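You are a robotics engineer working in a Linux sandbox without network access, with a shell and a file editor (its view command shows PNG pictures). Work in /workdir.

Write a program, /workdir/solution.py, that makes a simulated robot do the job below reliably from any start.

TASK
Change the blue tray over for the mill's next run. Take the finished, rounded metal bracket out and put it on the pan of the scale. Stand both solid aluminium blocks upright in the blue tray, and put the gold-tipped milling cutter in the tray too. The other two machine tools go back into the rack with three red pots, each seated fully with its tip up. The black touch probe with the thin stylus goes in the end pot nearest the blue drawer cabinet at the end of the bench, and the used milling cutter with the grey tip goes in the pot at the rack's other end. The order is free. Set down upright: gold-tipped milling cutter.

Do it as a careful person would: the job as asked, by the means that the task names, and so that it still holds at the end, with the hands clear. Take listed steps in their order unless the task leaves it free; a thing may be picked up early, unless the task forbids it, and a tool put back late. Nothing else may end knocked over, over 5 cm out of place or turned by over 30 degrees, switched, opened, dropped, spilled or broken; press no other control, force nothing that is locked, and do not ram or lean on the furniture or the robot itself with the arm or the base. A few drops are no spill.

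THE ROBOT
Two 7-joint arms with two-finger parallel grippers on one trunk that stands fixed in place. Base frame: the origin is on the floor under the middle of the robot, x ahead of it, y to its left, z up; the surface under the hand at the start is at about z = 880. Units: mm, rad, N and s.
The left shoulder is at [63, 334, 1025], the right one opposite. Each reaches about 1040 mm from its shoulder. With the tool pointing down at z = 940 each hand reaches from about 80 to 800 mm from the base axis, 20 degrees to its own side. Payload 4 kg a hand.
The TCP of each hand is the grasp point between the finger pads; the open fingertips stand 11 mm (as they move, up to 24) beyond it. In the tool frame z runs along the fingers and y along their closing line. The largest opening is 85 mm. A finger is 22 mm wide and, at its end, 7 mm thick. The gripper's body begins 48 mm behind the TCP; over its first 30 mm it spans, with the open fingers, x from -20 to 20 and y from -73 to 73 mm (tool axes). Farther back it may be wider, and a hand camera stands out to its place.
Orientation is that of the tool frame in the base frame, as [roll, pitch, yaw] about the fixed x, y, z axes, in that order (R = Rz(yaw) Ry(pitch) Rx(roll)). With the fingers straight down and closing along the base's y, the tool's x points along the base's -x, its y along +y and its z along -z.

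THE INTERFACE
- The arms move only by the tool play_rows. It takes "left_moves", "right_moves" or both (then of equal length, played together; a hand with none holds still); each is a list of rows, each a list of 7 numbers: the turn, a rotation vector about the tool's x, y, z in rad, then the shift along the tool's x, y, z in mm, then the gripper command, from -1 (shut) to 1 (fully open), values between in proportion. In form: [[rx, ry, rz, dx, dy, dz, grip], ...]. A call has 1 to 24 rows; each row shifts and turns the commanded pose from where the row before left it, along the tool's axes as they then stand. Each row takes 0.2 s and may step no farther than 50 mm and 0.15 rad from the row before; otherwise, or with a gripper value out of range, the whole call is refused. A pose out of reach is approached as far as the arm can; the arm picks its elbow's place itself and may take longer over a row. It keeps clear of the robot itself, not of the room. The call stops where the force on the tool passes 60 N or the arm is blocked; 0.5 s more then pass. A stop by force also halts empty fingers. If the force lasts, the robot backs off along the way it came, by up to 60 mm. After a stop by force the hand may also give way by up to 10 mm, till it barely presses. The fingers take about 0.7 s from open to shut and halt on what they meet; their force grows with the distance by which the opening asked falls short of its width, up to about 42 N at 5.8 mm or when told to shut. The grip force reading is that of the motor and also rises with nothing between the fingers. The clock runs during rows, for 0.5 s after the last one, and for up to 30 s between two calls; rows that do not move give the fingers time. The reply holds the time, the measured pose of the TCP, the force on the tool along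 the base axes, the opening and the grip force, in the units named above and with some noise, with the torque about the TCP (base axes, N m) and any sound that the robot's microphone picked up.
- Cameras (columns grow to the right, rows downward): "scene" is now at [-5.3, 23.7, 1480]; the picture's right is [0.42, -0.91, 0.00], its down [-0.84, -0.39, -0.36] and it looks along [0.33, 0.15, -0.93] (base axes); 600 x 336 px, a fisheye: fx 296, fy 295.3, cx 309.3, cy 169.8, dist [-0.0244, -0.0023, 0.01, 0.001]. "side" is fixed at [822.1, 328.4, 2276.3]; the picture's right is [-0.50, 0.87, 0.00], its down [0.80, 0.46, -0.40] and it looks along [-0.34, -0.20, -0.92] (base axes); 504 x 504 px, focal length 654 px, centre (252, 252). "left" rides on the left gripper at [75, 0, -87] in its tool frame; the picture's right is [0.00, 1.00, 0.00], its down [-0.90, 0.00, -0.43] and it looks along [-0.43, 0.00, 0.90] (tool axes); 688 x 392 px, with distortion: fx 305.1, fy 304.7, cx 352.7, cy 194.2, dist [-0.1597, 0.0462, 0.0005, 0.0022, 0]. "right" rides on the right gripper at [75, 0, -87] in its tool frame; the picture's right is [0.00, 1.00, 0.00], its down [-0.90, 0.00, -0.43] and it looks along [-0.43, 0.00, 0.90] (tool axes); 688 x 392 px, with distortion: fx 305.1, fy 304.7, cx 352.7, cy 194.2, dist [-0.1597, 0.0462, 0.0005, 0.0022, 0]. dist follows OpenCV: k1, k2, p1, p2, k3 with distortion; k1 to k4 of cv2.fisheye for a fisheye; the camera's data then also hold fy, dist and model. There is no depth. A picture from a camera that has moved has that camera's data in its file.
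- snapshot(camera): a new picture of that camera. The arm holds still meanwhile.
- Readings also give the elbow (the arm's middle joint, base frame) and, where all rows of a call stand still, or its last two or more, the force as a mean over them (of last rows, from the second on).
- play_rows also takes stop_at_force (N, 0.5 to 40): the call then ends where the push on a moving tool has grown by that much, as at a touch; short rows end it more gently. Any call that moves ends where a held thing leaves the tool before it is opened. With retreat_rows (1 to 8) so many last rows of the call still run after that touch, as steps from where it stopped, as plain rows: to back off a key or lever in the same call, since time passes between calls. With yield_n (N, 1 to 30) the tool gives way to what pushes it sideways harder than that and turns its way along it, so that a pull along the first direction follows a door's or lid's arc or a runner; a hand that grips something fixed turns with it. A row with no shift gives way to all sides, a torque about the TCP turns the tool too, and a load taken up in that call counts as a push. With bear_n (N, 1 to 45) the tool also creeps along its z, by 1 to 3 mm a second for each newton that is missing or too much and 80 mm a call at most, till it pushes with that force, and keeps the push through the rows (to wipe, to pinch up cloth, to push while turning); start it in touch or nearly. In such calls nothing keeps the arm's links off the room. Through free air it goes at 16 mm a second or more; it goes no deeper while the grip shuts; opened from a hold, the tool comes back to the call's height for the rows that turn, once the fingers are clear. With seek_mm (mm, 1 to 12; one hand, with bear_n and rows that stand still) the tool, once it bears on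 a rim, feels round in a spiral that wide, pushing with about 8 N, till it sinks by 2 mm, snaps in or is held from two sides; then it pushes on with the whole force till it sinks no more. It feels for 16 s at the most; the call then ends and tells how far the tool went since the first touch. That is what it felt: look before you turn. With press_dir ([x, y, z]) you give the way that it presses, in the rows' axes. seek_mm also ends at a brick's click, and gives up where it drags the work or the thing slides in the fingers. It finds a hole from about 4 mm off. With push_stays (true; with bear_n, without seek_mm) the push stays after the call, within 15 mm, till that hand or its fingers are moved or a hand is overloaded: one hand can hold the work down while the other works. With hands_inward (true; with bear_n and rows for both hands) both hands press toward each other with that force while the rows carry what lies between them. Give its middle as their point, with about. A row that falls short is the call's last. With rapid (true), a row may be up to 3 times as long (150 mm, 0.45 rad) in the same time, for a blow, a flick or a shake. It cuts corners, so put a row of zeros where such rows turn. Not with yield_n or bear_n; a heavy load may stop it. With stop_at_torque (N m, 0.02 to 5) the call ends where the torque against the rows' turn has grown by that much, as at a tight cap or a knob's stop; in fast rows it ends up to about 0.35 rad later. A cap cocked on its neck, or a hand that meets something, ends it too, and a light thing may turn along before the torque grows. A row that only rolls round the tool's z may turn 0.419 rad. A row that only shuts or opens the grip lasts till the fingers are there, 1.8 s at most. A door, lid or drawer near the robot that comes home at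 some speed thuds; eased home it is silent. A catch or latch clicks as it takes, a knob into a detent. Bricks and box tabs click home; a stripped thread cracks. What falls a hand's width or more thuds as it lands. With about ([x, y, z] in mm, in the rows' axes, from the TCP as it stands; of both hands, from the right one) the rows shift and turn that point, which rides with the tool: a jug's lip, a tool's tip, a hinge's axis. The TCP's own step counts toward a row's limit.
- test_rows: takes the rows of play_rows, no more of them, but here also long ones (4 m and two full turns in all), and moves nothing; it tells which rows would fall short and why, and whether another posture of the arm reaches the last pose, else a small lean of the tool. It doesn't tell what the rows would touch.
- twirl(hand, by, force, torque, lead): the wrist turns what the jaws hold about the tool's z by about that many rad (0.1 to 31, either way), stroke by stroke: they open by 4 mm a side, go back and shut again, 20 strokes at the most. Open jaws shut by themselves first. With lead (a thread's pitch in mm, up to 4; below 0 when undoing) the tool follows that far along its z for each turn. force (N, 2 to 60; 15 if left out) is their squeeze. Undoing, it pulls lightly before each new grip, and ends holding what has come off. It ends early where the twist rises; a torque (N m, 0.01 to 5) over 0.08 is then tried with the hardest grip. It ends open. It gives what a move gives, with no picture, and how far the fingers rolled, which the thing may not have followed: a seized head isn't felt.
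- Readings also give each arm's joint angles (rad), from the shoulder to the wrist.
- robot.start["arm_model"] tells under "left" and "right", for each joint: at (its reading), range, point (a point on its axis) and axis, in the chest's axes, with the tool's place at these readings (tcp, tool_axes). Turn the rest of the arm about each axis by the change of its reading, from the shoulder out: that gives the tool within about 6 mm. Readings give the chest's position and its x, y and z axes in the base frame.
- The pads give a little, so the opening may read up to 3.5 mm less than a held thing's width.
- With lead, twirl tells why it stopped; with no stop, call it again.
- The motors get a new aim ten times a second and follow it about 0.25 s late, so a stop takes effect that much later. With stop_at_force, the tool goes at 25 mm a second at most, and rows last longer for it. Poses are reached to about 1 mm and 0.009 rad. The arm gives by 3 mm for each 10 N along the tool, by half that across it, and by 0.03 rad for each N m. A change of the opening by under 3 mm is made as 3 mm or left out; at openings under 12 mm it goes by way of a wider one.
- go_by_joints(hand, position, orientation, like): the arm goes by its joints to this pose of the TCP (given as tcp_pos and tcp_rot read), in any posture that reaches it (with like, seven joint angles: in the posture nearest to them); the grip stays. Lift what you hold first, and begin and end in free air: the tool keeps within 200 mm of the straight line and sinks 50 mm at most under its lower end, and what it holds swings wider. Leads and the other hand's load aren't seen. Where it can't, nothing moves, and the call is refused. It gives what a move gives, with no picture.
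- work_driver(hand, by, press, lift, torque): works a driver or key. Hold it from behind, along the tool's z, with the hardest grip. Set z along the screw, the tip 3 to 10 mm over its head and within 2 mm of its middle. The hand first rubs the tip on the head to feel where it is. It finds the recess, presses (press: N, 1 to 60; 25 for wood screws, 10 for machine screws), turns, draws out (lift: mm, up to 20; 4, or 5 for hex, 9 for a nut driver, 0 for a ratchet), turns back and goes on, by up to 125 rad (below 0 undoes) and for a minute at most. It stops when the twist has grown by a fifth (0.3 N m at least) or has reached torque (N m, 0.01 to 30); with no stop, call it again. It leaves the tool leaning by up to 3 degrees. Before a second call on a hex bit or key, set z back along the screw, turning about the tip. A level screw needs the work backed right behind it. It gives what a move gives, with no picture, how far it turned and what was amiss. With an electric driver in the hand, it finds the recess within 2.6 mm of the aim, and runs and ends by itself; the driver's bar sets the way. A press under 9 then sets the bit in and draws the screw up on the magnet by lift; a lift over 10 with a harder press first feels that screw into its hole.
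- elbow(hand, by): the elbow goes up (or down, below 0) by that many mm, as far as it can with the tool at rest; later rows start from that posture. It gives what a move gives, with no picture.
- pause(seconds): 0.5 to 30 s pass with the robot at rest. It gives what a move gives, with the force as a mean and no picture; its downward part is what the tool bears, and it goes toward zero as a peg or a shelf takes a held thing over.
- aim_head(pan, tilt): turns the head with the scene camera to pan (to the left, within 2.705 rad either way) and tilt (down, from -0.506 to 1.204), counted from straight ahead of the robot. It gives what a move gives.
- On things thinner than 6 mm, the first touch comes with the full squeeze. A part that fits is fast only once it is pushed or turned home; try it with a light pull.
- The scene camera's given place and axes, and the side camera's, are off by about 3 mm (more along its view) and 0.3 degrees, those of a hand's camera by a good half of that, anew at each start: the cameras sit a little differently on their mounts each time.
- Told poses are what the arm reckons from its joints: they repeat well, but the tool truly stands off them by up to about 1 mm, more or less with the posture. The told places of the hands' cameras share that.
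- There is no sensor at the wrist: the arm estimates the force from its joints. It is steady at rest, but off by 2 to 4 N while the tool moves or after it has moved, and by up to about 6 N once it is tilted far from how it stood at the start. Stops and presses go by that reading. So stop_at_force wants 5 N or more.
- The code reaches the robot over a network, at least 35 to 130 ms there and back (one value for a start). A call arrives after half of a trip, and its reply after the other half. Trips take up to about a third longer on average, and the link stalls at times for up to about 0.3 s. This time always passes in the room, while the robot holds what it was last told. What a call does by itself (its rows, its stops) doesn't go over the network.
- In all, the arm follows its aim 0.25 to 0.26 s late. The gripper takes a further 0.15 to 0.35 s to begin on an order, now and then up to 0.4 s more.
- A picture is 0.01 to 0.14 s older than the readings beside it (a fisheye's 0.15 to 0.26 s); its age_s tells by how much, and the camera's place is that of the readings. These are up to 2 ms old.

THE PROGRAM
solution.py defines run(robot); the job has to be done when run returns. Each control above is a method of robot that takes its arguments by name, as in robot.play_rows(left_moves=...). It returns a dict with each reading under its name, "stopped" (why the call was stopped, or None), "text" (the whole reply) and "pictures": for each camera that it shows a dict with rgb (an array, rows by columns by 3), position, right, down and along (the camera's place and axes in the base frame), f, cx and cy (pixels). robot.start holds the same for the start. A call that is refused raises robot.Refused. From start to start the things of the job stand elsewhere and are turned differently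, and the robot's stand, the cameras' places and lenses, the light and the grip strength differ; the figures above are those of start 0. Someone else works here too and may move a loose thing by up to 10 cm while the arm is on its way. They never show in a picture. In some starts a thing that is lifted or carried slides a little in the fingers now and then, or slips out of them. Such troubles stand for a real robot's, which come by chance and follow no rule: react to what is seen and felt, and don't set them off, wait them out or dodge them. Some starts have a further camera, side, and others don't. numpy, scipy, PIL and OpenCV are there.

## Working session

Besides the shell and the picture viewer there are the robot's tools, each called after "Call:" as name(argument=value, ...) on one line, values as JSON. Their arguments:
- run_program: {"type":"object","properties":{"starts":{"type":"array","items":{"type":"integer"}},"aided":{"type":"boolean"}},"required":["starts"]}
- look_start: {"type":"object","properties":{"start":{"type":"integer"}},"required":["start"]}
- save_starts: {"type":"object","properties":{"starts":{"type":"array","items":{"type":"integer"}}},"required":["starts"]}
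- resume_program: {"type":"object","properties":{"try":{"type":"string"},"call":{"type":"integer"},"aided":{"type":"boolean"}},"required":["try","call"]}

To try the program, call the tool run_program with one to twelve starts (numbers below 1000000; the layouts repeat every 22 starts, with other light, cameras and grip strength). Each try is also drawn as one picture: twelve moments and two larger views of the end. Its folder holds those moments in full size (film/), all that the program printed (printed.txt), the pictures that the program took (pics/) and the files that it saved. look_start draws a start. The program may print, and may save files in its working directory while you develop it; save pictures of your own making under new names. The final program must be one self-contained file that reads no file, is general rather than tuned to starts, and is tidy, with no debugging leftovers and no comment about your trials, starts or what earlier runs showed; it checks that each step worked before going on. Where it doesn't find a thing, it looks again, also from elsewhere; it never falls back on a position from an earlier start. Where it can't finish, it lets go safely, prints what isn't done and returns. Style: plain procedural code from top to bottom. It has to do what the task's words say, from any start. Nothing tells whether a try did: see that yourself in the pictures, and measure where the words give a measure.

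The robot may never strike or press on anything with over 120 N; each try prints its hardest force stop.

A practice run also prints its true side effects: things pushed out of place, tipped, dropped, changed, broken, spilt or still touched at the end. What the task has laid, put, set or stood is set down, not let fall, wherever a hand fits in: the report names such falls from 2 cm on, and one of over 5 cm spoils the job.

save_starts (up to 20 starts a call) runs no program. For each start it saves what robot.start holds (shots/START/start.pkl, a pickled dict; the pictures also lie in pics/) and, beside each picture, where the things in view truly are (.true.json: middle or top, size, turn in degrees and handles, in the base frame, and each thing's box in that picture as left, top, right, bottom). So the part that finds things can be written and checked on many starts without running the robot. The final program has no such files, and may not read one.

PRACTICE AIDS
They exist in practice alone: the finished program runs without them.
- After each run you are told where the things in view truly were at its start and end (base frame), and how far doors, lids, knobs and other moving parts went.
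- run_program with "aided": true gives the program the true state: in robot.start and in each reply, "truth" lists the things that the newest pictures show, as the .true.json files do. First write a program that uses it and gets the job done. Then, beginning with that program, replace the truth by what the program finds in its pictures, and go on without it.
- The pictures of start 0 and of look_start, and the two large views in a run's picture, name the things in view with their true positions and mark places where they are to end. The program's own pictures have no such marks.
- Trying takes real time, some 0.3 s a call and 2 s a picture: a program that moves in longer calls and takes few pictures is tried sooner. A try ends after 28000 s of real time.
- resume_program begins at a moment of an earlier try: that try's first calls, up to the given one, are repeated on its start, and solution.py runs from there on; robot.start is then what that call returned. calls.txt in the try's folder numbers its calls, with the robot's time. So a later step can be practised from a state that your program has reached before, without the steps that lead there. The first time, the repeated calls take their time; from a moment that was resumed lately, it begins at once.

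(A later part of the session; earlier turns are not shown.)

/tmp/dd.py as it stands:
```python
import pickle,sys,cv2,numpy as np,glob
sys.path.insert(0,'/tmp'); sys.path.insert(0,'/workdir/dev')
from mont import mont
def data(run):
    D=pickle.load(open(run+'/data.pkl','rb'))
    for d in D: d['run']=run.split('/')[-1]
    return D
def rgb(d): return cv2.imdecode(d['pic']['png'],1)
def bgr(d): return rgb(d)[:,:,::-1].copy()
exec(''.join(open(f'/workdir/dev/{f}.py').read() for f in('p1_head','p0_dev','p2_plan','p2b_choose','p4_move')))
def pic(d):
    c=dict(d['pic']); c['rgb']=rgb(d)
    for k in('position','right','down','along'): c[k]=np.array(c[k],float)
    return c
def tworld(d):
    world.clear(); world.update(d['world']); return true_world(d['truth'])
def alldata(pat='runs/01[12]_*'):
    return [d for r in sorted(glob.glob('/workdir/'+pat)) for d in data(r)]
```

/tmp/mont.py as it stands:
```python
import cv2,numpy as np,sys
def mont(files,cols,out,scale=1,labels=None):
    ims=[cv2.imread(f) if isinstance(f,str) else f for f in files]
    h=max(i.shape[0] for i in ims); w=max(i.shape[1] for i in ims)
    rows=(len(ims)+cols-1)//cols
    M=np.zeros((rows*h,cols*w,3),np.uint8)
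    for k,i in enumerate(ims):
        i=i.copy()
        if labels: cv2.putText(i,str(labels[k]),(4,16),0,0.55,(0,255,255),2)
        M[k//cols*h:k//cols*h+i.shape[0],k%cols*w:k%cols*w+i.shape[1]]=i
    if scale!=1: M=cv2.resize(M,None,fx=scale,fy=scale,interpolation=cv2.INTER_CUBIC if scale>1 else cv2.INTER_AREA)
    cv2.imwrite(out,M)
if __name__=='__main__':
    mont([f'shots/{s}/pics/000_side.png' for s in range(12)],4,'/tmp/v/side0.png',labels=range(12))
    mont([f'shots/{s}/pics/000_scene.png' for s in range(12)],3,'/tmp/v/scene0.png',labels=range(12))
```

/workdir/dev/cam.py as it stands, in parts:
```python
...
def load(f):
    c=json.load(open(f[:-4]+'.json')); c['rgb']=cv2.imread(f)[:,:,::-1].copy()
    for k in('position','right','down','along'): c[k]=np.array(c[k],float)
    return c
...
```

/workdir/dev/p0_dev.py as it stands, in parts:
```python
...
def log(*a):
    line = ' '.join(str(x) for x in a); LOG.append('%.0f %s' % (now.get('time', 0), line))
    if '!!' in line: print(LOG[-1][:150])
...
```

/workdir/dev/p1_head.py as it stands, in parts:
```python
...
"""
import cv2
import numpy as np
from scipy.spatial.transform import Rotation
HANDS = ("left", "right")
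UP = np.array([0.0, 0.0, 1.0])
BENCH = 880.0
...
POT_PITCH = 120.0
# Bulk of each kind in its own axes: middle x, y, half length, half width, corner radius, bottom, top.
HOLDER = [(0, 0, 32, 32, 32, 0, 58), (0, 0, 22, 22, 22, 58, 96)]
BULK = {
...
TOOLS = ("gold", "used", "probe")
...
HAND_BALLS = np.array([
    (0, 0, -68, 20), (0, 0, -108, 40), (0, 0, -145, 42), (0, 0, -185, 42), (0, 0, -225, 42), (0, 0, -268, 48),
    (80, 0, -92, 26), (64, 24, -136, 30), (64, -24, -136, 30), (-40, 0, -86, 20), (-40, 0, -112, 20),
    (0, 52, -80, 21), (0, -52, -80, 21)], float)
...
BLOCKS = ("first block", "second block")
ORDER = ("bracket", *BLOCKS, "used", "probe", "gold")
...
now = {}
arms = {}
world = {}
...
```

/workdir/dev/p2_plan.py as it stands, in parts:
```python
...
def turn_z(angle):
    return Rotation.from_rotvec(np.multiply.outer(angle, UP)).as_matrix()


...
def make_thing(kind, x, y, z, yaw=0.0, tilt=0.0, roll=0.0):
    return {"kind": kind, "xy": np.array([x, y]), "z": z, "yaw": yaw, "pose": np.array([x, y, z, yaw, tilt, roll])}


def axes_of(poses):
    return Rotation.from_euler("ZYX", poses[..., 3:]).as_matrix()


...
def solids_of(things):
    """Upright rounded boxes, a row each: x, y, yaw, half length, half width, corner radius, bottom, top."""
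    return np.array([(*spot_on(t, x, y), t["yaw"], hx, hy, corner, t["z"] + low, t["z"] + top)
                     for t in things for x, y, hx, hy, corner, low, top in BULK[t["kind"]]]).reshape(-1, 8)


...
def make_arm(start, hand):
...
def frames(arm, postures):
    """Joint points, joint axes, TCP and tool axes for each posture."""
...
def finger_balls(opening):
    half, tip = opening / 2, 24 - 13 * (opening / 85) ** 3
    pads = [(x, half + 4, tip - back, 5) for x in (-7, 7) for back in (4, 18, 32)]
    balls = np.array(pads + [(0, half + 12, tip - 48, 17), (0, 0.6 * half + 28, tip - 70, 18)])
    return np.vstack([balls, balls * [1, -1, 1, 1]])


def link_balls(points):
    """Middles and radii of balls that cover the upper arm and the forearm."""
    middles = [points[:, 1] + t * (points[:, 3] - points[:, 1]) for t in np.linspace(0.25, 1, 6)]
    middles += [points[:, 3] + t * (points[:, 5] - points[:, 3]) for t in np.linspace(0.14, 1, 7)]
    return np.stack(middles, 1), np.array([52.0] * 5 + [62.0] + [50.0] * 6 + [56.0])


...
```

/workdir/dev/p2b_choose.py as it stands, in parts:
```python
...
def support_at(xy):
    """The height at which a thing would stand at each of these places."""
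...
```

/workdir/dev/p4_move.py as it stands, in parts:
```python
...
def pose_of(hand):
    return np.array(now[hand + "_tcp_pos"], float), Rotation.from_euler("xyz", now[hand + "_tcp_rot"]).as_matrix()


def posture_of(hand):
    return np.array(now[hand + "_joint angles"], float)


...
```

View /tmp/v/a.png

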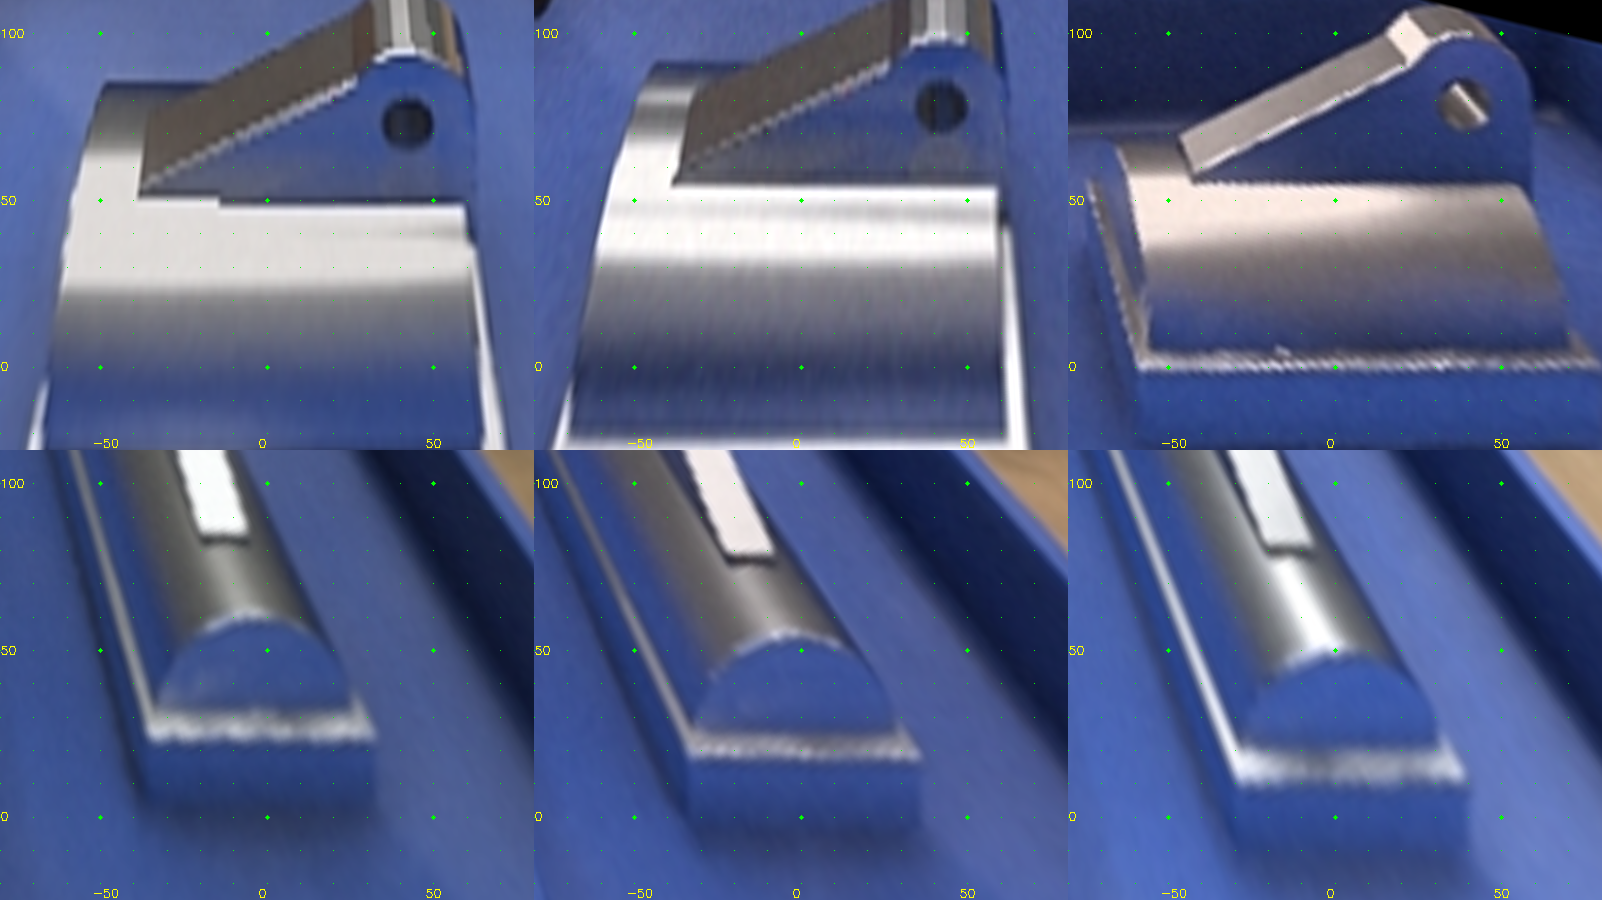

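```bash
cd /workdir; python3 - <<'E'
p='dev/p1_head.py'; s=open(p).read()
a=s.index('HOLDER = '); b=s.index('TOOLS = ')
s=s[:a]+'''HOLDER = [(0, 0, 23, 23, 23, 0, 32), (0, 0, 31.5, 31.5, 31.5, 32, 53), (0, 0, 20, 20, 20, 53, 95)]
BULK = {
    "scale": [(30, 0, 170, 160, 0, 0, 104), (-142, 0, 14, 18, 0, 0, 320), (-140, 0, 20, 90, 0, 312, 418)],
    "tray": [(0, 100.5, 154, 4, 0, 0, 60), (0, -100.5, 154, 4, 0, 0, 60),
             (150.5, 0, 4, 104, 0, 0, 60), (-150.5, 0, 4, 104, 0, 0, 60)],
    "rack": [(0, 0, 190, 50, 0, 0, 10)] + [(x, 0, 36.5, 36.5, 36.5, 10, 45) for x in (-POT_PITCH, 0, POT_PITCH)],
    "bracket": [(0, 0, 64, 33, 0, 0, 22), (0, 0, 60, 18, 0, 22, 46), (30, 0, 30, 8, 0, 46, 72),
                (42, 0, 13, 8, 0, 72, 91)],
    "block": [(0, 0, 65, 35, 0, 0, 100)],
    "gold": HOLDER + [(0, 0, 7, 7, 7, 95, 142)],
    "used": HOLDER + [(0, 0, 7, 7, 7, 95, 142)],
    "probe": HOLDER + [(0, 0, 16, 16, 16, 95, 120), (0, 0, 2, 2, 2, 120, 156)],
}
'''+s[b:]
s=s.replace("import cv2\n","from itertools import product\n\nimport cv2\n")
open(p,'w').write(s)
E
cat > dev/p3a_looks.py <<'E'


# ---------------------------------------------------------------- what the things look like

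EDGE, GREY, BLUE, RED, GOLD, DARK, WOOD = 0, 2, 3, 4, 5, 6, 7


def marks(points, look, weight, tangents=UP, normals=0.0):
    """Marks on a thing, a row each: point, edge direction, normal if it shows only as an outline, look, weight."""
    rows = np.zeros((len(points), 11))
    rows[:, :3], rows[:, 3:6], rows[:, 6:9], rows[:, 9], rows[:, 10] = points, tangents, normals, look, weight
    rows[:, 10] /= len(points)
    return rows


def lines(corners, weight, count=6):
    """Edges that join the corners."""
    corners, shares = np.array(corners, float), (np.arange(count)[:, None] + 0.5) / count
    sides = np.diff(corners, axis=0)
    points = corners[:-1, None] + shares * sides[:, None]
    return marks(points.reshape(-1, 3), EDGE, weight, np.repeat(sides, count, 0))


def frame(hx, hy, z, weight, count=6, x=0.0):
    return lines([(x + hx, hy, z), (x - hx, hy, z), (x - hx, -hy, z), (x + hx, -hy, z), (x + hx, hy, z)], weight, count)


def sheet(xs, ys, zs, look, weight):
    return marks(list(product(xs, ys, zs)), look, weight)


def spokes(count):
    return turn_z(np.arange(count) * 2 * np.pi / count)[..., 0]


def ring(radius, z, look, weight, count=24, x=0.0):
    return marks(radius * spokes(count) + [x, 0, z], look, weight, np.cross(UP, spokes(count)))


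def flank(radius, low, top, weight):
    """The outline of an upright cylinder."""
    normals = np.tile(spokes(24), (4, 1))
    return marks(radius * normals + np.outer(np.repeat(np.linspace(low, top, 4), 24), UP), EDGE, 12 * weight, UP, normals)


def arch(x, weight):
    """An end of the bracket's half round body."""
    out = spokes(24)[2:11, [2, 0, 1]]
    return marks(30 * out + [x, 0, 22], EDGE, weight, np.cross([1, 0, 0], out))


HOLDER_LOOKS = [ring(20, 95, EDGE, 3, 32), ring(31.5, 53, EDGE, 3, 32), ring(31.5, 32, EDGE, 1), flank(21, 66, 90, 1),
                flank(31.5, 35, 50, 0.4), ring(26.5, 57, GREY, 2, 12)]
CUTTER_LOOKS = HOLDER_LOOKS + [ring(6.5, 142, EDGE, 1.5, 16), flank(7, 102, 136, 1), ring(14, 95, GREY, 1.5, 12),
                               ring(14, 95, DARK, -0.7, 12)]
LOOKS = {kind: np.vstack(parts) for kind, parts in {
    "gold": CUTTER_LOOKS + [ring(3, 142, GOLD, 0.8, 4), ring(7, 125, GOLD, 1.2, 8)],
    "used": CUTTER_LOOKS + [ring(3, 142, GOLD, -0.5, 4), ring(7, 125, GOLD, -0.8, 8)],
    "probe": HOLDER_LOOKS + [ring(16, 120, EDGE, 2.5), flank(16, 99, 116, 0.6), ring(10, 120, DARK, 1, 8),
                             ring(16, 107, DARK, 1.5, 8), ring(3, 153, EDGE, 0.5, 8), ring(1, 156, RED, 0.3, 3)],
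    "block": [frame(65, 35, 100, 6, 8), frame(65, 35, 0, 1.5), sheet((-55, -20, 20, 55), (-26, 0, 26), [100], GREY, 3),
              sheet((-45, 0, 45), (-35, 35), (40, 80), GREY, -1), sheet((-65, 65), (-20, 20), (40, 80), GREY, -0.6),
              *(lines([(x, y, 0), (x, y, 100)], 0.4, 4) for x in (-65, 65) for y in (-35, 35))],
    "bracket": [frame(64, 33.5, 22, 4, 8), arch(-60, 1), arch(60, 1),
                *(lines([(-39, y, 52), (27, y, 89)], 0.8, 8) for y in (-8, 8)),
                *(lines([(27, y, 89), (34, y, 96), (48, y, 96), (59, y, 84)], 0.4, 2) for y in (-8, 8)),
                lines([(-39, -8, 52), (-39, 8, 52)], 0.3, 3), lines([(27, -8, 89), (27, 8, 89)], 0.3, 3),
                sheet((-50, -20, 10, 40), (-13, 13), [49], GREY, 2),
                marks([(-25, 0, 60), (-5, 0, 71), (15, 0, 82), (41, 0, 97)], GREY, 1.5)],
    "tray": [frame(154.5, 104.5, 60, 4, 10), frame(147, 96.5, 60, 2, 10), frame(144, 93, 6, 1),
             sheet((-150.5, 150.5), (-80, -27, 27, 80), [60], BLUE, 1.5),
             sheet((-130, -65, 0, 65, 130), (-100.5, 100.5), [60], BLUE, 1.5),
             sheet((-120, -85, 85, 120), (-70, 0, 70), [4], BLUE, 1),
             sheet((-175, 175), (-80, 0, 80), [0], BLUE, -1), sheet((-110, 0, 110), (-125, 125), [0], BLUE, -1)],
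    "rack": [frame(189.5, 49.5, 10, 1.5, 8), sheet((-172, -60, 60, 172), (-30, 30), [10], DARK, 1),
             *(ring(radius, 45, look, weight, x=x) for x in (-POT_PITCH, 0, POT_PITCH)
               for radius, look, weight in ((36.5, EDGE, 1), (24.5, EDGE, 1.5), (30.5, RED, 1)))],
    "scale": [frame(113, 154, 104.5, 5, 10), frame(18, 88, 419, 2, x=-140),
              lines([(-160, 88, 412), (-160, 88, 318), (-160, -88, 318), (-160, -88, 412)], 1.5),
              *(lines([(-156, y, 20), (-156, y, 300)], 0.6) for y in (-18, 18)),
              sheet((-95, 0, 95), (-135, -45, 45, 135), [105], GREY, 2),
              sheet([-160], (-65, 0, 65), (335, 395), GREY, 1), sheet([-156], [0], (60, 140, 220), GREY, 0.5),
              sheet([-215], (-130, -60, 60, 130), [0], GREY, -1), sheet((-80, 0, 80), [-200], [0], GREY, -1)],
}.items()}
E
cat > dev/p3b_see.py <<'E'


# ---------------------------------------------------------------- fitting things to a picture

def soft(values, edge, width):
    return np.clip((values - edge) / width, -1, 1)


def make_view(picture):
    """The camera's data with maps of the picture: two for the direction of edges, then one for each colour."""
    view = dict(picture, axes=np.array([picture["right"], picture["down"], picture["along"]], float).T, maps={})
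    smooth = cv2.GaussianBlur(picture["rgb"].astype(np.float32), (0, 0), 0.7)
    across, down = (cv2.Sobel(np.log(smooth + 40), -1, dx, 1 - dx) / 8 for dx in (1, 0))
    xx, yy, xy = (across ** 2).sum(2), (down ** 2).sum(2), (across * down).sum(2)
    strength = cv2.dilate(xx + yy, np.ones((5, 5))) + 0.03 ** 2
    red, green, blue = np.moveaxis(np.log(smooth + 8), 2, 0)
    warmth, redness = red - blue, red - green
    not_red = -soft(redness, 0.55, 0.1)
    view["maps"][0] = np.dstack([
        (xx - yy) / strength, 2 * xy / strength, -soft(np.abs(warmth), 0.24, 0.08), -soft(warmth, -0.35, 0.1), -not_red,
        np.minimum(soft(green - blue, 0.55, 0.12), not_red), -soft(smooth.max(2), 70, 20),
        np.minimum(-soft(np.abs(warmth - 0.55), 0.33, 0.06), not_red)]).astype(np.float32)
    return view


def blurred_maps(view, pixels):
    """The maps blurred by about so many pixels, with the edges kept at their strength."""
    level = int(np.clip(np.round(np.log2(pixels) + 1), 0, 4))
    if level not in view["maps"]:
        sigma = 2.0 ** (level - 1)
        view["maps"][level] = cv2.GaussianBlur(view["maps"][0], (0, 0), sigma)
        view["maps"][level][..., :2] *= np.hypot(1, sigma)
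    return view["maps"][level]


def project(view, points):
    """Columns and rows of the points in the picture; far outside it for those that the lens does not take in."""
    x, y, z = np.moveaxis((points - view["position"]) @ view["axes"], -1, 0).astype(np.float32)
    ahead = np.maximum(z, 1)
    x, y, k = x / ahead, y / ahead, view["dist"]
    square = x * x + y * y + 1e-12
    if view.get("model") == "fisheye":
        angle = np.arctan(np.sqrt(square))
        scale = np.polyval(np.float32([*k[3::-1], 1]), angle * angle) * angle / np.sqrt(square)
        x, y = x * scale, y * scale
    else:
        scale = np.where(square < 3.5, np.polyval(np.float32([k[4], k[1], k[0], 1]), np.minimum(square, 3.5)), 10)
        x, y = (x * scale + 2 * k[2] * x * y + k[3] * (square + 2 * x * x),
                y * scale + 2 * k[3] * x * y + k[2] * (square + 2 * y * y))
    return np.where(z > 1, view["f"] * x + view["cx"], -100), view["fy"] * y + view["cy"]


def hidden(points, eye, solids):
    """Whether the line from each point to the eye passes through one of the solids."""
    x, y, yaw, hx, hy, corner, low, top = solids.T
    turns, half = turn_z(yaw), np.c_[hx, hy, (top - low) / 2][:, None] - 0.8
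    start = (points - np.c_[x, y, (low + top) / 2][:, None]) @ turns
    way = (eye - points) @ turns + 1e-9
    near, far = (-half - start) / way, (half - start) / way
    enter, leave = np.maximum(np.minimum(near, far).max(2), 0), np.minimum(np.maximum(near, far).min(2), 1)
    nearest = np.clip(-(start * way)[..., :2].sum(2) / (way ** 2)[..., :2].sum(2), enter, leave)
    off_axis = np.linalg.norm((start + nearest[..., None] * way)[..., :2], axis=2)
    return ((enter < leave) & ((corner < hx)[:, None] | (off_axis < half[..., 0]))).any(0)


def expected_marks(view, kind, pose, blockers):
    """The marks that show at that pose, their weights for each map, and their share of all that face the camera."""
    rows, axes = LOOKS[kind], axes_of(pose)
    eye = (view["position"] - pose[:3]) @ axes
    sight = eye - rows[:, :3]
    rows = rows[np.abs((sight * rows[:, 6:9]).sum(1)) < np.sin(np.pi / 24) * np.linalg.norm(sight[:, :2], axis=1)]
    rows = rows[~hidden(rows[:, :3], eye, solids_of([make_thing(kind, 0, 0, 0)]))]
    points, facing = rows[:, :3] @ axes.T + pose[:3], np.abs(rows[:, 10]).sum()
    column, row = project(view, points)
    ahead = project(view, points + rows[:, 3:6] @ axes.T / np.linalg.norm(rows[:, 3:6], axis=1, keepdims=True))
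    double = 2 * np.arctan2(ahead[0] - column, row - ahead[1])
    weights = np.eye(8)[rows[:, 9].astype(int)]
    weights[:, :2] = weights[:, :1] * np.c_[np.cos(double), np.sin(double)]
    height, width = view["rgb"].shape[:2]
    shows = (column > 2) & (column < width - 3) & (row > 2) & (row < height - 3) & ~hidden(points, view["position"], blockers)
    seen = np.abs(rows[shows, 10]).sum()
    return rows[shows, :3], (weights * rows[:, 10:])[shows] / (0.75 * seen + 0.25 * facing), seen / facing


def agreement(view, kind, poses, blockers, coarseness):
    """How well the picture shows the thing at each of the poses, which lie near each other, and the share in view."""
    middle = poses.mean(0)
    points, weights, share = expected_marks(view, kind, middle, blockers)
    if not len(points):
        return np.full(len(poses), -1.0), 0.0
    column, row = project(view, points @ axes_of(poses).transpose(0, 2, 1) + poses[:, None, :3])
    far = np.linalg.norm(points.mean(0) + middle[:3] - view["position"])
    maps = blurred_maps(view, 0.5 * coarseness * view["f"] / far + 0.01)
    values = cv2.remap(maps, column.astype(np.float32), row.astype(np.float32), cv2.INTER_LINEAR)
    return values.reshape(len(poses), -1) @ weights.ravel().astype(np.float32), share


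def refine(view, kind, pose, steps, blockers, coarseness):
    """Improve the pose by ever smaller multiples of the steps. Gives the thing, with its score and share in view."""
    moves = np.array(list(product((0, -1, 1), repeat=len(steps)))) @ steps
    for size in (0.7, 0.5, 0.5, 0.3, 0.3, 0.2, 0.12, 0.12, 0.06, 0.03):
        poses = pose + size * moves
        pose = poses[np.argmax(agreement(view, kind, poses, blockers, size * coarseness)[0])]
    score, share = agreement(view, kind, pose[None], blockers, 0)
    return dict(make_thing(kind, *pose), score=score[0], share=share)


def best_fit(view, kind, groups, steps, blockers, coarseness, tries):
    """Refine the best poses of the most promising groups, and give the best of them."""
    scores = [agreement(view, kind, poses, blockers, coarseness)[0] for poses in groups]
    order = np.argsort([-score.max() for score in scores])[:tries]
    fits = [refine(view, kind, groups[i][scores[i].argmax()], steps, blockers, coarseness) for i in order]
    return max(fits, key=lambda fit: fit["score"], default={"score": -1.0, "share": 0.0})


def blockers_of(view, name):
    """Everything but that thing which may hide a part of it."""
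    solids = [solids_of([thing for other, thing in world.items() if other != name])]
    for hand in HANDS:
        place, tool = pose_of(hand)
        balls = np.vstack([HAND_BALLS, finger_balls(now[hand + "_gripper_width"])])
        links, radii = link_balls(frames(arms[hand], posture_of(hand)[None])[0])
        balls = np.vstack([np.c_[balls[:, :3] @ tool.T + place, balls[:, 3]], np.c_[links[0], radii]])
        balls = balls[np.linalg.norm(balls[:, :3] - view["position"], axis=1) > balls[:, 3] + 25]
        solids.append([(x, y, 0, r, r, r, z - 0.8 * r, z + 0.8 * r) for x, y, z, r in balls])
    return np.vstack(solids)


def search(view, name, low, high, yaw, turn, step, tries=4):
    """The best fit of the thing, standing between the corners low and high and turned up to turn from yaw."""
    kind = "block" if name in BLOCKS else name
    size = np.hypot(*BULK[kind][0][2:4])
    count = 0 if kind in TOOLS else np.ceil(turn * size / step / 1.6)
    yaws = yaw + np.arange(-count, count + 1) * turn / max(count, 1)
    spots = np.mgrid[low[0]:high[0] + 1:step, low[1]:high[1] + 1:step].reshape(2, -1).T
    for other in set(ORDER) & set(world) - {name} if name in ORDER else ():
        spots = spots[np.linalg.norm(spots - world[other]["xy"], axis=1) > 55]
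    feet = np.c_[spots, support_at(spots) if name in ORDER else np.full(len(spots), BENCH)]
    tiles = (spots - low) // (12 * step) @ [1, 100] + 1e4 * feet[:, 2]
    groups = [np.c_[feet[tiles == tile], np.tile([yaw, 0, 0], ((tiles == tile).sum(), 1))]
              for tile in np.unique(tiles) for yaw in yaws]
    steps = step * np.diag([1, 1, 1, 1 / size, 0, 0])[[0, 1] if kind in TOOLS else [0, 1, 3]]
    return best_fit(view, kind, groups, steps, blockers_of(view, name), step, tries)
E
sed -i "s/'p2b_choose','p4_move')/'p2b_choose','p3a_looks','p3b_see','p4_move')/" /tmp/dd.py
cat >> /tmp/dd.py <<'E'
_st=pickle.load(open('/workdir/shots/0/start.pkl','rb'))
for h in HANDS: arms[h]=make_arm(_st,h)
def setup(d):
    """world = truth (with remembered things), now = readings; gives the view"""
    W=tworld(d); world.update(W); now.update(d['now']); return make_view(pic(d)),W
def overlay(view,name,t,im=None,k=2):
    if im is None: im=cv2.resize(view['rgb'][:,:,::-1],None,fx=k,fy=k,interpolation=cv2.INTER_CUBIC)
    P,w,sh=expected_marks(view,t['kind'],t['pose'],blockers_of(view,name))
    c,r=project(view,P@axes_of(t['pose']).T+t['pose'][:3])
    for a,b,x in zip(c,r,w): cv2.circle(im,(int((a+.5)*k),int((b+.5)*k)),1,(0,255,0) if x[:2].any() else (255,0,255) if x.sum()>0 else (0,255,255),-1)
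    return im
E
cat > /tmp/v1.py <<'E'
import sys; sys.path.insert(0,'/tmp')
from dd import *
import collections,time
R=collections.defaultdict(list)
for d in alldata():
    if d['tag'] not in('survey',) and not d['tag'].startswith('close'): continue
    if d['tag']=='survey' and d['now']['time']>130: continue
    view,W=setup(d)
    for n in (W if d['tag']=='survey' else [d['tag'][6:]]):
        if n not in W or W[n]['pose'][4]>.1: continue
        t=W[n]; t0=time.time(); r=14 if d['tag']=='survey' else 8
        f=search(view,n,t['xy']-r+1,t['xy']+r,t['yaw'],.1,6 if d['tag']=='survey' else 4,2)
        e=f['pose']-t['pose']; e[3]*=57*(n not in TOOLS)
        R[d['cam']=='scene',t['kind']].append([f['score'],f['share'],*e[:2],e[3],time.time()-t0,d['run'],d['now']['time']])
for k in sorted(R):
    v=np.array([r[:6] for r in R[k]]); w=R[k][v[:,0].argmin()]; w2=R[k][np.hypot(v[:,2],v[:,3]).argmax()]
    print(k,len(v),'score',np.percentile(v[:,0],[0,5,50]),'share',v[:,1].min().round(2),'mean',v[:,2:5].mean(0),'sd',v[:,2:5].std(0),'max',np.abs(v[:,2:5]).max(0),'t %.2f'%v[:,5].mean(),w[6:],w2[6:])
E
time python3 /tmp/v1.py
```

```text
(False, 'block') 107 score [0.47 0.54 0.64] share 0.65 mean [-0.29  0.96 -0.17] sd [1.41 1.57 0.37] max [3.68 6.52 1.34] t 0.07 ['012_start120', 100.9] ['012_start113', 155.8]
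(False, 'bracket') 54 score [0.31 0.51 0.57] share 0.75 mean [-0.23  1.29  0.05] sd [1.16 1.74 0.57] max [3.68 5.24 2.03] t 0.07 ['011_start1', 48.2] ['012_start123', 49.7]
(False, 'gold') 51 score [0.4  0.43 0.52] share 0.87 mean [-0.28  0.58  0.  ] sd [1.22 1.1  0.  ] max [3.56 2.48 0.  ] t 0.06 ['012_start116', 321.1] ['012_start110', 354.1]
(False, 'probe') 48 score [0.33 0.4  0.52] share 1.0 mean [-0.11  0.57  0.  ] sd [1.43 1.43 0.  ] max [3.12 3.84 0.  ] t 0.06 ['011_start14', 413.4] ['012_start110', 261.6]
(False, 'rack') 32 score [0.44 0.44 0.57] share 0.43 mean [0.24 0.39 0.03] sd [1.5  0.99 0.21] max [3.48 2.36 0.42] t 0.16 ['012_start117', 258.6] ['012_start110', 253.7]
(False, 'tray') 45 score [0.27 0.31 0.51] share 0.16 mean [-0.03  0.36 -0.01] sd [1.43 2.62 0.29] max [3.68 6.08 0.66] t 0.09 ['011_start14', 305.0] ['012_start116', 107.1]
(False, 'used') 47 score [0.49 0.53 0.64] share 1.0 mean [0.21 0.62 0.  ] sd [1.19 1.19 0.  ] max [3.   2.96 0.  ] t 0.06 ['012_start120', 220.0] ['012_start118', 202.3]
(True, 'block') 68 score [0.65 0.66 0.72] share 0.93 mean [-0.31  2.48 -0.08] sd [2.72 3.15 0.45] max [5.86 7.76 1.11] t 0.04 ['012_start120', 28.8] ['012_start123', 80.7]
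(True, 'bracket') 34 score [0.4  0.43 0.49] share 0.84 mean [-1.21  2.95 -0.09] sd [6.37 4.87 2.86] max [20.86 15.04  6.32] t 0.05 ['012_start117', 80.0] ['012_start112', 115.6]
(True, 'gold') 34 score [0.39 0.39 0.43] share 1.0 mean [-0.01  1.35  0.  ] sd [2.99 2.71 0.  ] max [7.22 6.14 0.  ] t 0.04 ['011_start1', 80.8] ['012_start123', 80.7]
(True, 'probe') 34 score [0.38 0.38 0.43] share 0.86 mean [-0.15  3.09  0.  ] sd [3.21 3.53 0.  ] max [5.98 8.6  0.  ] t 0.04 ['012_start116', 29.2] ['012_start123', 32.1]
(True, 'rack') 34 score [0.49 0.52 0.62] share 0.62 mean [-0.57  1.65  0.11] sd [3.14 3.12 0.37] max [6.74 7.16 2.01] t 0.14 ['011_start1', 28.5] ['012_start123', 32.1]
(True, 'scale') 34 score [0.49 0.5  0.55] share 0.87 mean [-1.31 -1.74  0.18] sd [2.69 3.99 0.49] max [ 7.9  10.84  1.65] t 0.07 ['012_start119', 80.8] ['012_start110', 125.9]
(True, 'tray') 34 score [0.6  0.62 0.66] share 0.77 mean [-2.97  2.57 -0.03] sd [4.52 3.13 0.33] max [12.04  8.18  0.83] t 0.07 ['012_start116', 128.3] ['012_start115', 86.1]
(True, 'used') 34 score [0.41 0.42 0.49] share 0.99 mean [0.77 3.08 0.  ] sd [3.31 3.49 0.  ] max [6.44 9.14 0.  ] t 0.04 ['012_start131', 32.2] ['012_start123', 32.1]
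real	1m1.391s
user	1m0.697s
sys	0m0.746s
```

```bash
cd /workdir/dev; wc -l *.py; cat p1_head.py p0_dev.py p9_dev.py
```

```text
   67 aid1.py
   26 base0.py
   37 cam.py
   18 ex1.py
   25 ex2.py
   16 ex3.py
   21 kin.py
   20 layouts.py
   33 p0_dev.py
   85 p1_head.py
  335 p2_plan.py
  110 p2b_choose.py
   47 p3_truth.py
   84 p3a_looks.py
  143 p3b_see.py
   61 p4_move.py
  187 p5_job.py
    9 p9_dev.py
 1324 total
"""Change the blue tray over: bracket onto the scale, blocks and gold cutter into the tray, other tools into the rack.

Lengths are in mm, angles in rad, places in the base frame. A thing is a dict: its kind and the pose of its foot
(x, y, z, yaw, tilt, roll), with xy, z and yaw also by name.
"""
from itertools import product

import cv2
import numpy as np
from scipy.spatial.transform import Rotation

HANDS = ("left", "right")
UP = np.array([0.0, 0.0, 1.0])
BENCH = 880.0
TRAY_FLOOR = BENCH + 4
POT_FLOOR = BENCH + 13
POT_RIM = BENCH + 46
PAN = BENCH + 105
POT_PITCH = 120.0

# Bulk of each kind in its own axes: middle x, y, half length, half width, corner radius, bottom, top.
HOLDER = [(0, 0, 23, 23, 23, 0, 32), (0, 0, 31.5, 31.5, 31.5, 32, 53), (0, 0, 20, 20, 20, 53, 95)]
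BULK = {
    "scale": [(30, 0, 170, 160, 0, 0, 104), (-142, 0, 14, 18, 0, 0, 320), (-140, 0, 20, 90, 0, 312, 418)],
    "tray": [(0, 100.5, 154, 4, 0, 0, 60), (0, -100.5, 154, 4, 0, 0, 60),
             (150.5, 0, 4, 104, 0, 0, 60), (-150.5, 0, 4, 104, 0, 0, 60)],
    "rack": [(0, 0, 190, 50, 0, 0, 10)] + [(x, 0, 36.5, 36.5, 36.5, 10, 45) for x in (-POT_PITCH, 0, POT_PITCH)],
    "bracket": [(0, 0, 64, 33, 0, 0, 22), (0, 0, 60, 18, 0, 22, 46), (30, 0, 30, 8, 0, 46, 72),
                (42, 0, 13, 8, 0, 72, 91)],
    "block": [(0, 0, 65, 35, 0, 0, 100)],
    "gold": HOLDER + [(0, 0, 7, 7, 7, 95, 142)],
    "used": HOLDER + [(0, 0, 7, 7, 7, 95, 142)],
    "probe": HOLDER + [(0, 0, 16, 16, 16, 95, 120), (0, 0, 2, 2, 2, 120, 156)],
}
TOOLS = ("gold", "used", "probe")
HEAD_MAST = (0, 0, 0, 55, 45, 30, 800, 1560)
CLUTTER_TOP = BENCH + 215

# Balls that cover the hand behind its fingers, in tool axes: x, y, z, radius.
HAND_BALLS = np.array([
    (0, 0, -68, 20), (0, 0, -108, 40), (0, 0, -145, 42), (0, 0, -185, 42), (0, 0, -225, 42), (0, 0, -268, 48),
    (80, 0, -92, 26), (64, 24, -136, 30), (64, -24, -136, 30), (-40, 0, -86, 20), (-40, 0, -112, 20),
    (0, 52, -80, 21), (0, -52, -80, 21)], float)

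# Ways to take each kind: lean of the hand from straight down, grip point along the thing's x and over its foot, cost.
SLANTED = [(0.62, 0, 85, 6), (0.78, 0, 84, 8), (0.95, 0, 84, 11), (1.15, 0, 83, 15)]
GRIPS = {
    "block": [(0.0, 0, 78, 0), (0.26, 0, 79, 3), (0.52, 0, 81, 6), (0.68, 0, 86, 9)],
    "bracket": [(0.0, 8, 77, 0), (0.26, 8, 78, 3), (0.52, 8, 79, 6), (0.78, 8, 80, 9)],
    "gold": SLANTED + [(0.0, 0, 99, 25), (0.35, 0, 97, 25)],
    "used": SLANTED + [(0.0, 0, 99, 25), (0.35, 0, 97, 25)],
    "probe": SLANTED,
}
HEADROOM = 26.0
STANDOFF = 105.0
RELEASE = 22.0
LEAST_MARGIN = 8.0
VIA_SPREAD = np.array([0.3, 0.25, 0.3, 0.25, 0.2, 0.2, 0.1])
WEIGHT = {"block": 24.5, "bracket": 10.5, "gold": 9.0, "used": 9.0, "probe": 9.0}
WIDTH = {"block": 70.0, "bracket": 16.0, "gold": 42.0, "used": 42.0, "probe": 42.0}

# Weights of the links in N: the joints that each lies between (7 is the TCP), how far along, and the weight.
LINK_WEIGHTS = [(1, 3, 0.24, 11.4), (1, 3, 0.78, 11.4), (3, 5, 0.24, 9.1), (3, 5, 0.87, 6.6),
                (5, 7, 0.15, 6.6), (5, 7, 0.44, 4.9), (5, 7, 0.68, 9.8)]
TORQUE_LIMITS = np.array([34.3, 34.3, 34.3, 34.3, 8.0, 8.0, 8.0])

# Where each kind belongs: the thing that takes it, the height of its foot, and spots on that thing with their cost.
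HOMES = {
    "bracket": ("scale", PAN, [(0, 0, 0), (0, -55, 2), (22, -55, 3), (-22, -55, 3)]),
    "block": ("tray", TRAY_FLOOR, [(u, v, abs(v) / 4) for u in (-97, 97) for v in (0, -14, 14)]),
    "gold": ("tray", TRAY_FLOOR, [(0, 0, 0), (0, -40, 2), (0, 40, 2)]),
    "probe": ("rack", POT_FLOOR, [(-POT_PITCH, 0, 0)]),
    "used": ("rack", POT_FLOOR, [(POT_PITCH, 0, 0)]),
}
BLOCKS = ("first block", "second block")
ORDER = ("bracket", *BLOCKS, "used", "probe", "gold")
PAN_HALF = np.array([110.0, 148.0])
TRAY_HALF = np.array([150.0, 100.0])
FAIR_MERIT = -4.0
MOST_TRANSFERS = 24

now = {}
arms = {}
world = {}
grip_order = {hand: 1.0 for hand in HANDS}


import pickle, time
np.set_printoptions(precision=2, suppress=True, linewidth=220)
DATA, LOG = [], []
def log(*a):
    line = ' '.join(str(x) for x in a); LOG.append('%.0f %s' % (now.get('time', 0), line))
    if '!!' in line: print(LOG[-1][:150])
def st(h, tag):
    log('    ', tag, pose_of(h)[0], 'F', now[h + '_force'], 'w', now[h + '_gripper_width'], now[h + '_grip_force'], now['stopped'] or '', now.get('sound') or '')
    if now['stopped'] and 'as much as' not in now['stopped']: log('   !! stop', tag, now['stopped'])
def record(tag, camera, reply):
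    pic = {k: v for k, v in reply['pictures'][camera].items() if k != 'rgb'}
    pic['png'] = cv2.imencode('.png', np.ascontiguousarray(reply['pictures'][camera]['rgb']))[1]
    DATA.append(dict(tag=tag, cam=camera, now={k: v for k, v in now.items() if k not in ('pictures', 'text', 'truth')}, pic=pic, truth=reply.get('truth'), world=dict(world), grip=dict(grip_order)))
def true_world(tr):
    W = {}; pots = {}; blocks = []
    for t in tr:
        n = t['name']; p = np.array(t.get('centre', t.get('top'))[:2], float); y = np.radians(t.get('yaw', 0)); z = t.get('foot_top_z', [880])[0]; tilt = np.radians(t.get('tilt', 0))
        if n == 'milled bracket': W['bracket'] = make_thing('bracket', *p, z, y - np.pi, tilt)
        elif n == 'aluminium block': blocks.append(make_thing('block', *p, z, y, tilt))
        elif n == 'parts scale pan': W['scale'] = make_thing('scale', *p, 880., y - np.pi / 2)
        elif n == 'parts tray': W['tray'] = make_thing('tray', *p, 880., y)
        elif n == 'touch probe': W['probe'] = make_thing('probe', *p, z, 0, tilt)
        elif n == 'used milling cutter': W['used'] = make_thing('used', *p, z, 0, tilt)
        elif n == 'gold-tipped milling cutter': W['gold'] = make_thing('gold', *p, z, 0, tilt)
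        elif 'rack pot' in n: pots[n[0]] = p
    if pots: W['rack'] = make_thing('rack', *np.mean([p + [0, 120 if k == 'l' else -120] for k, p in pots.items()], 0), 880., np.pi / 2)
    pairs = sorted((np.linalg.norm(b['xy'] - world[n]['xy']) if n in world else 130, i, n) for i, b in enumerate(blocks) for n in BLOCKS)
    taken = set()
    for d, i, n in pairs:
        if i not in taken and n not in W: W[n] = blocks[i]; taken.add(i)
    return W


job = run
def run(robot):
    t0 = time.time()
    try: job(robot)
    finally:
        print('sim %.0f s, real %.0f s, %d pictures' % (now['time'], time.time() - t0, len(DATA)), ' '.join(l.split()[2][:2] + l.split()[3 + (l.split()[3] == 'block')][0] for l in LOG if ' == ' in l))
        pickle.dump(DATA, open('data.pkl', 'wb')); open('log.txt', 'w').write('\n'.join(LOG))
```

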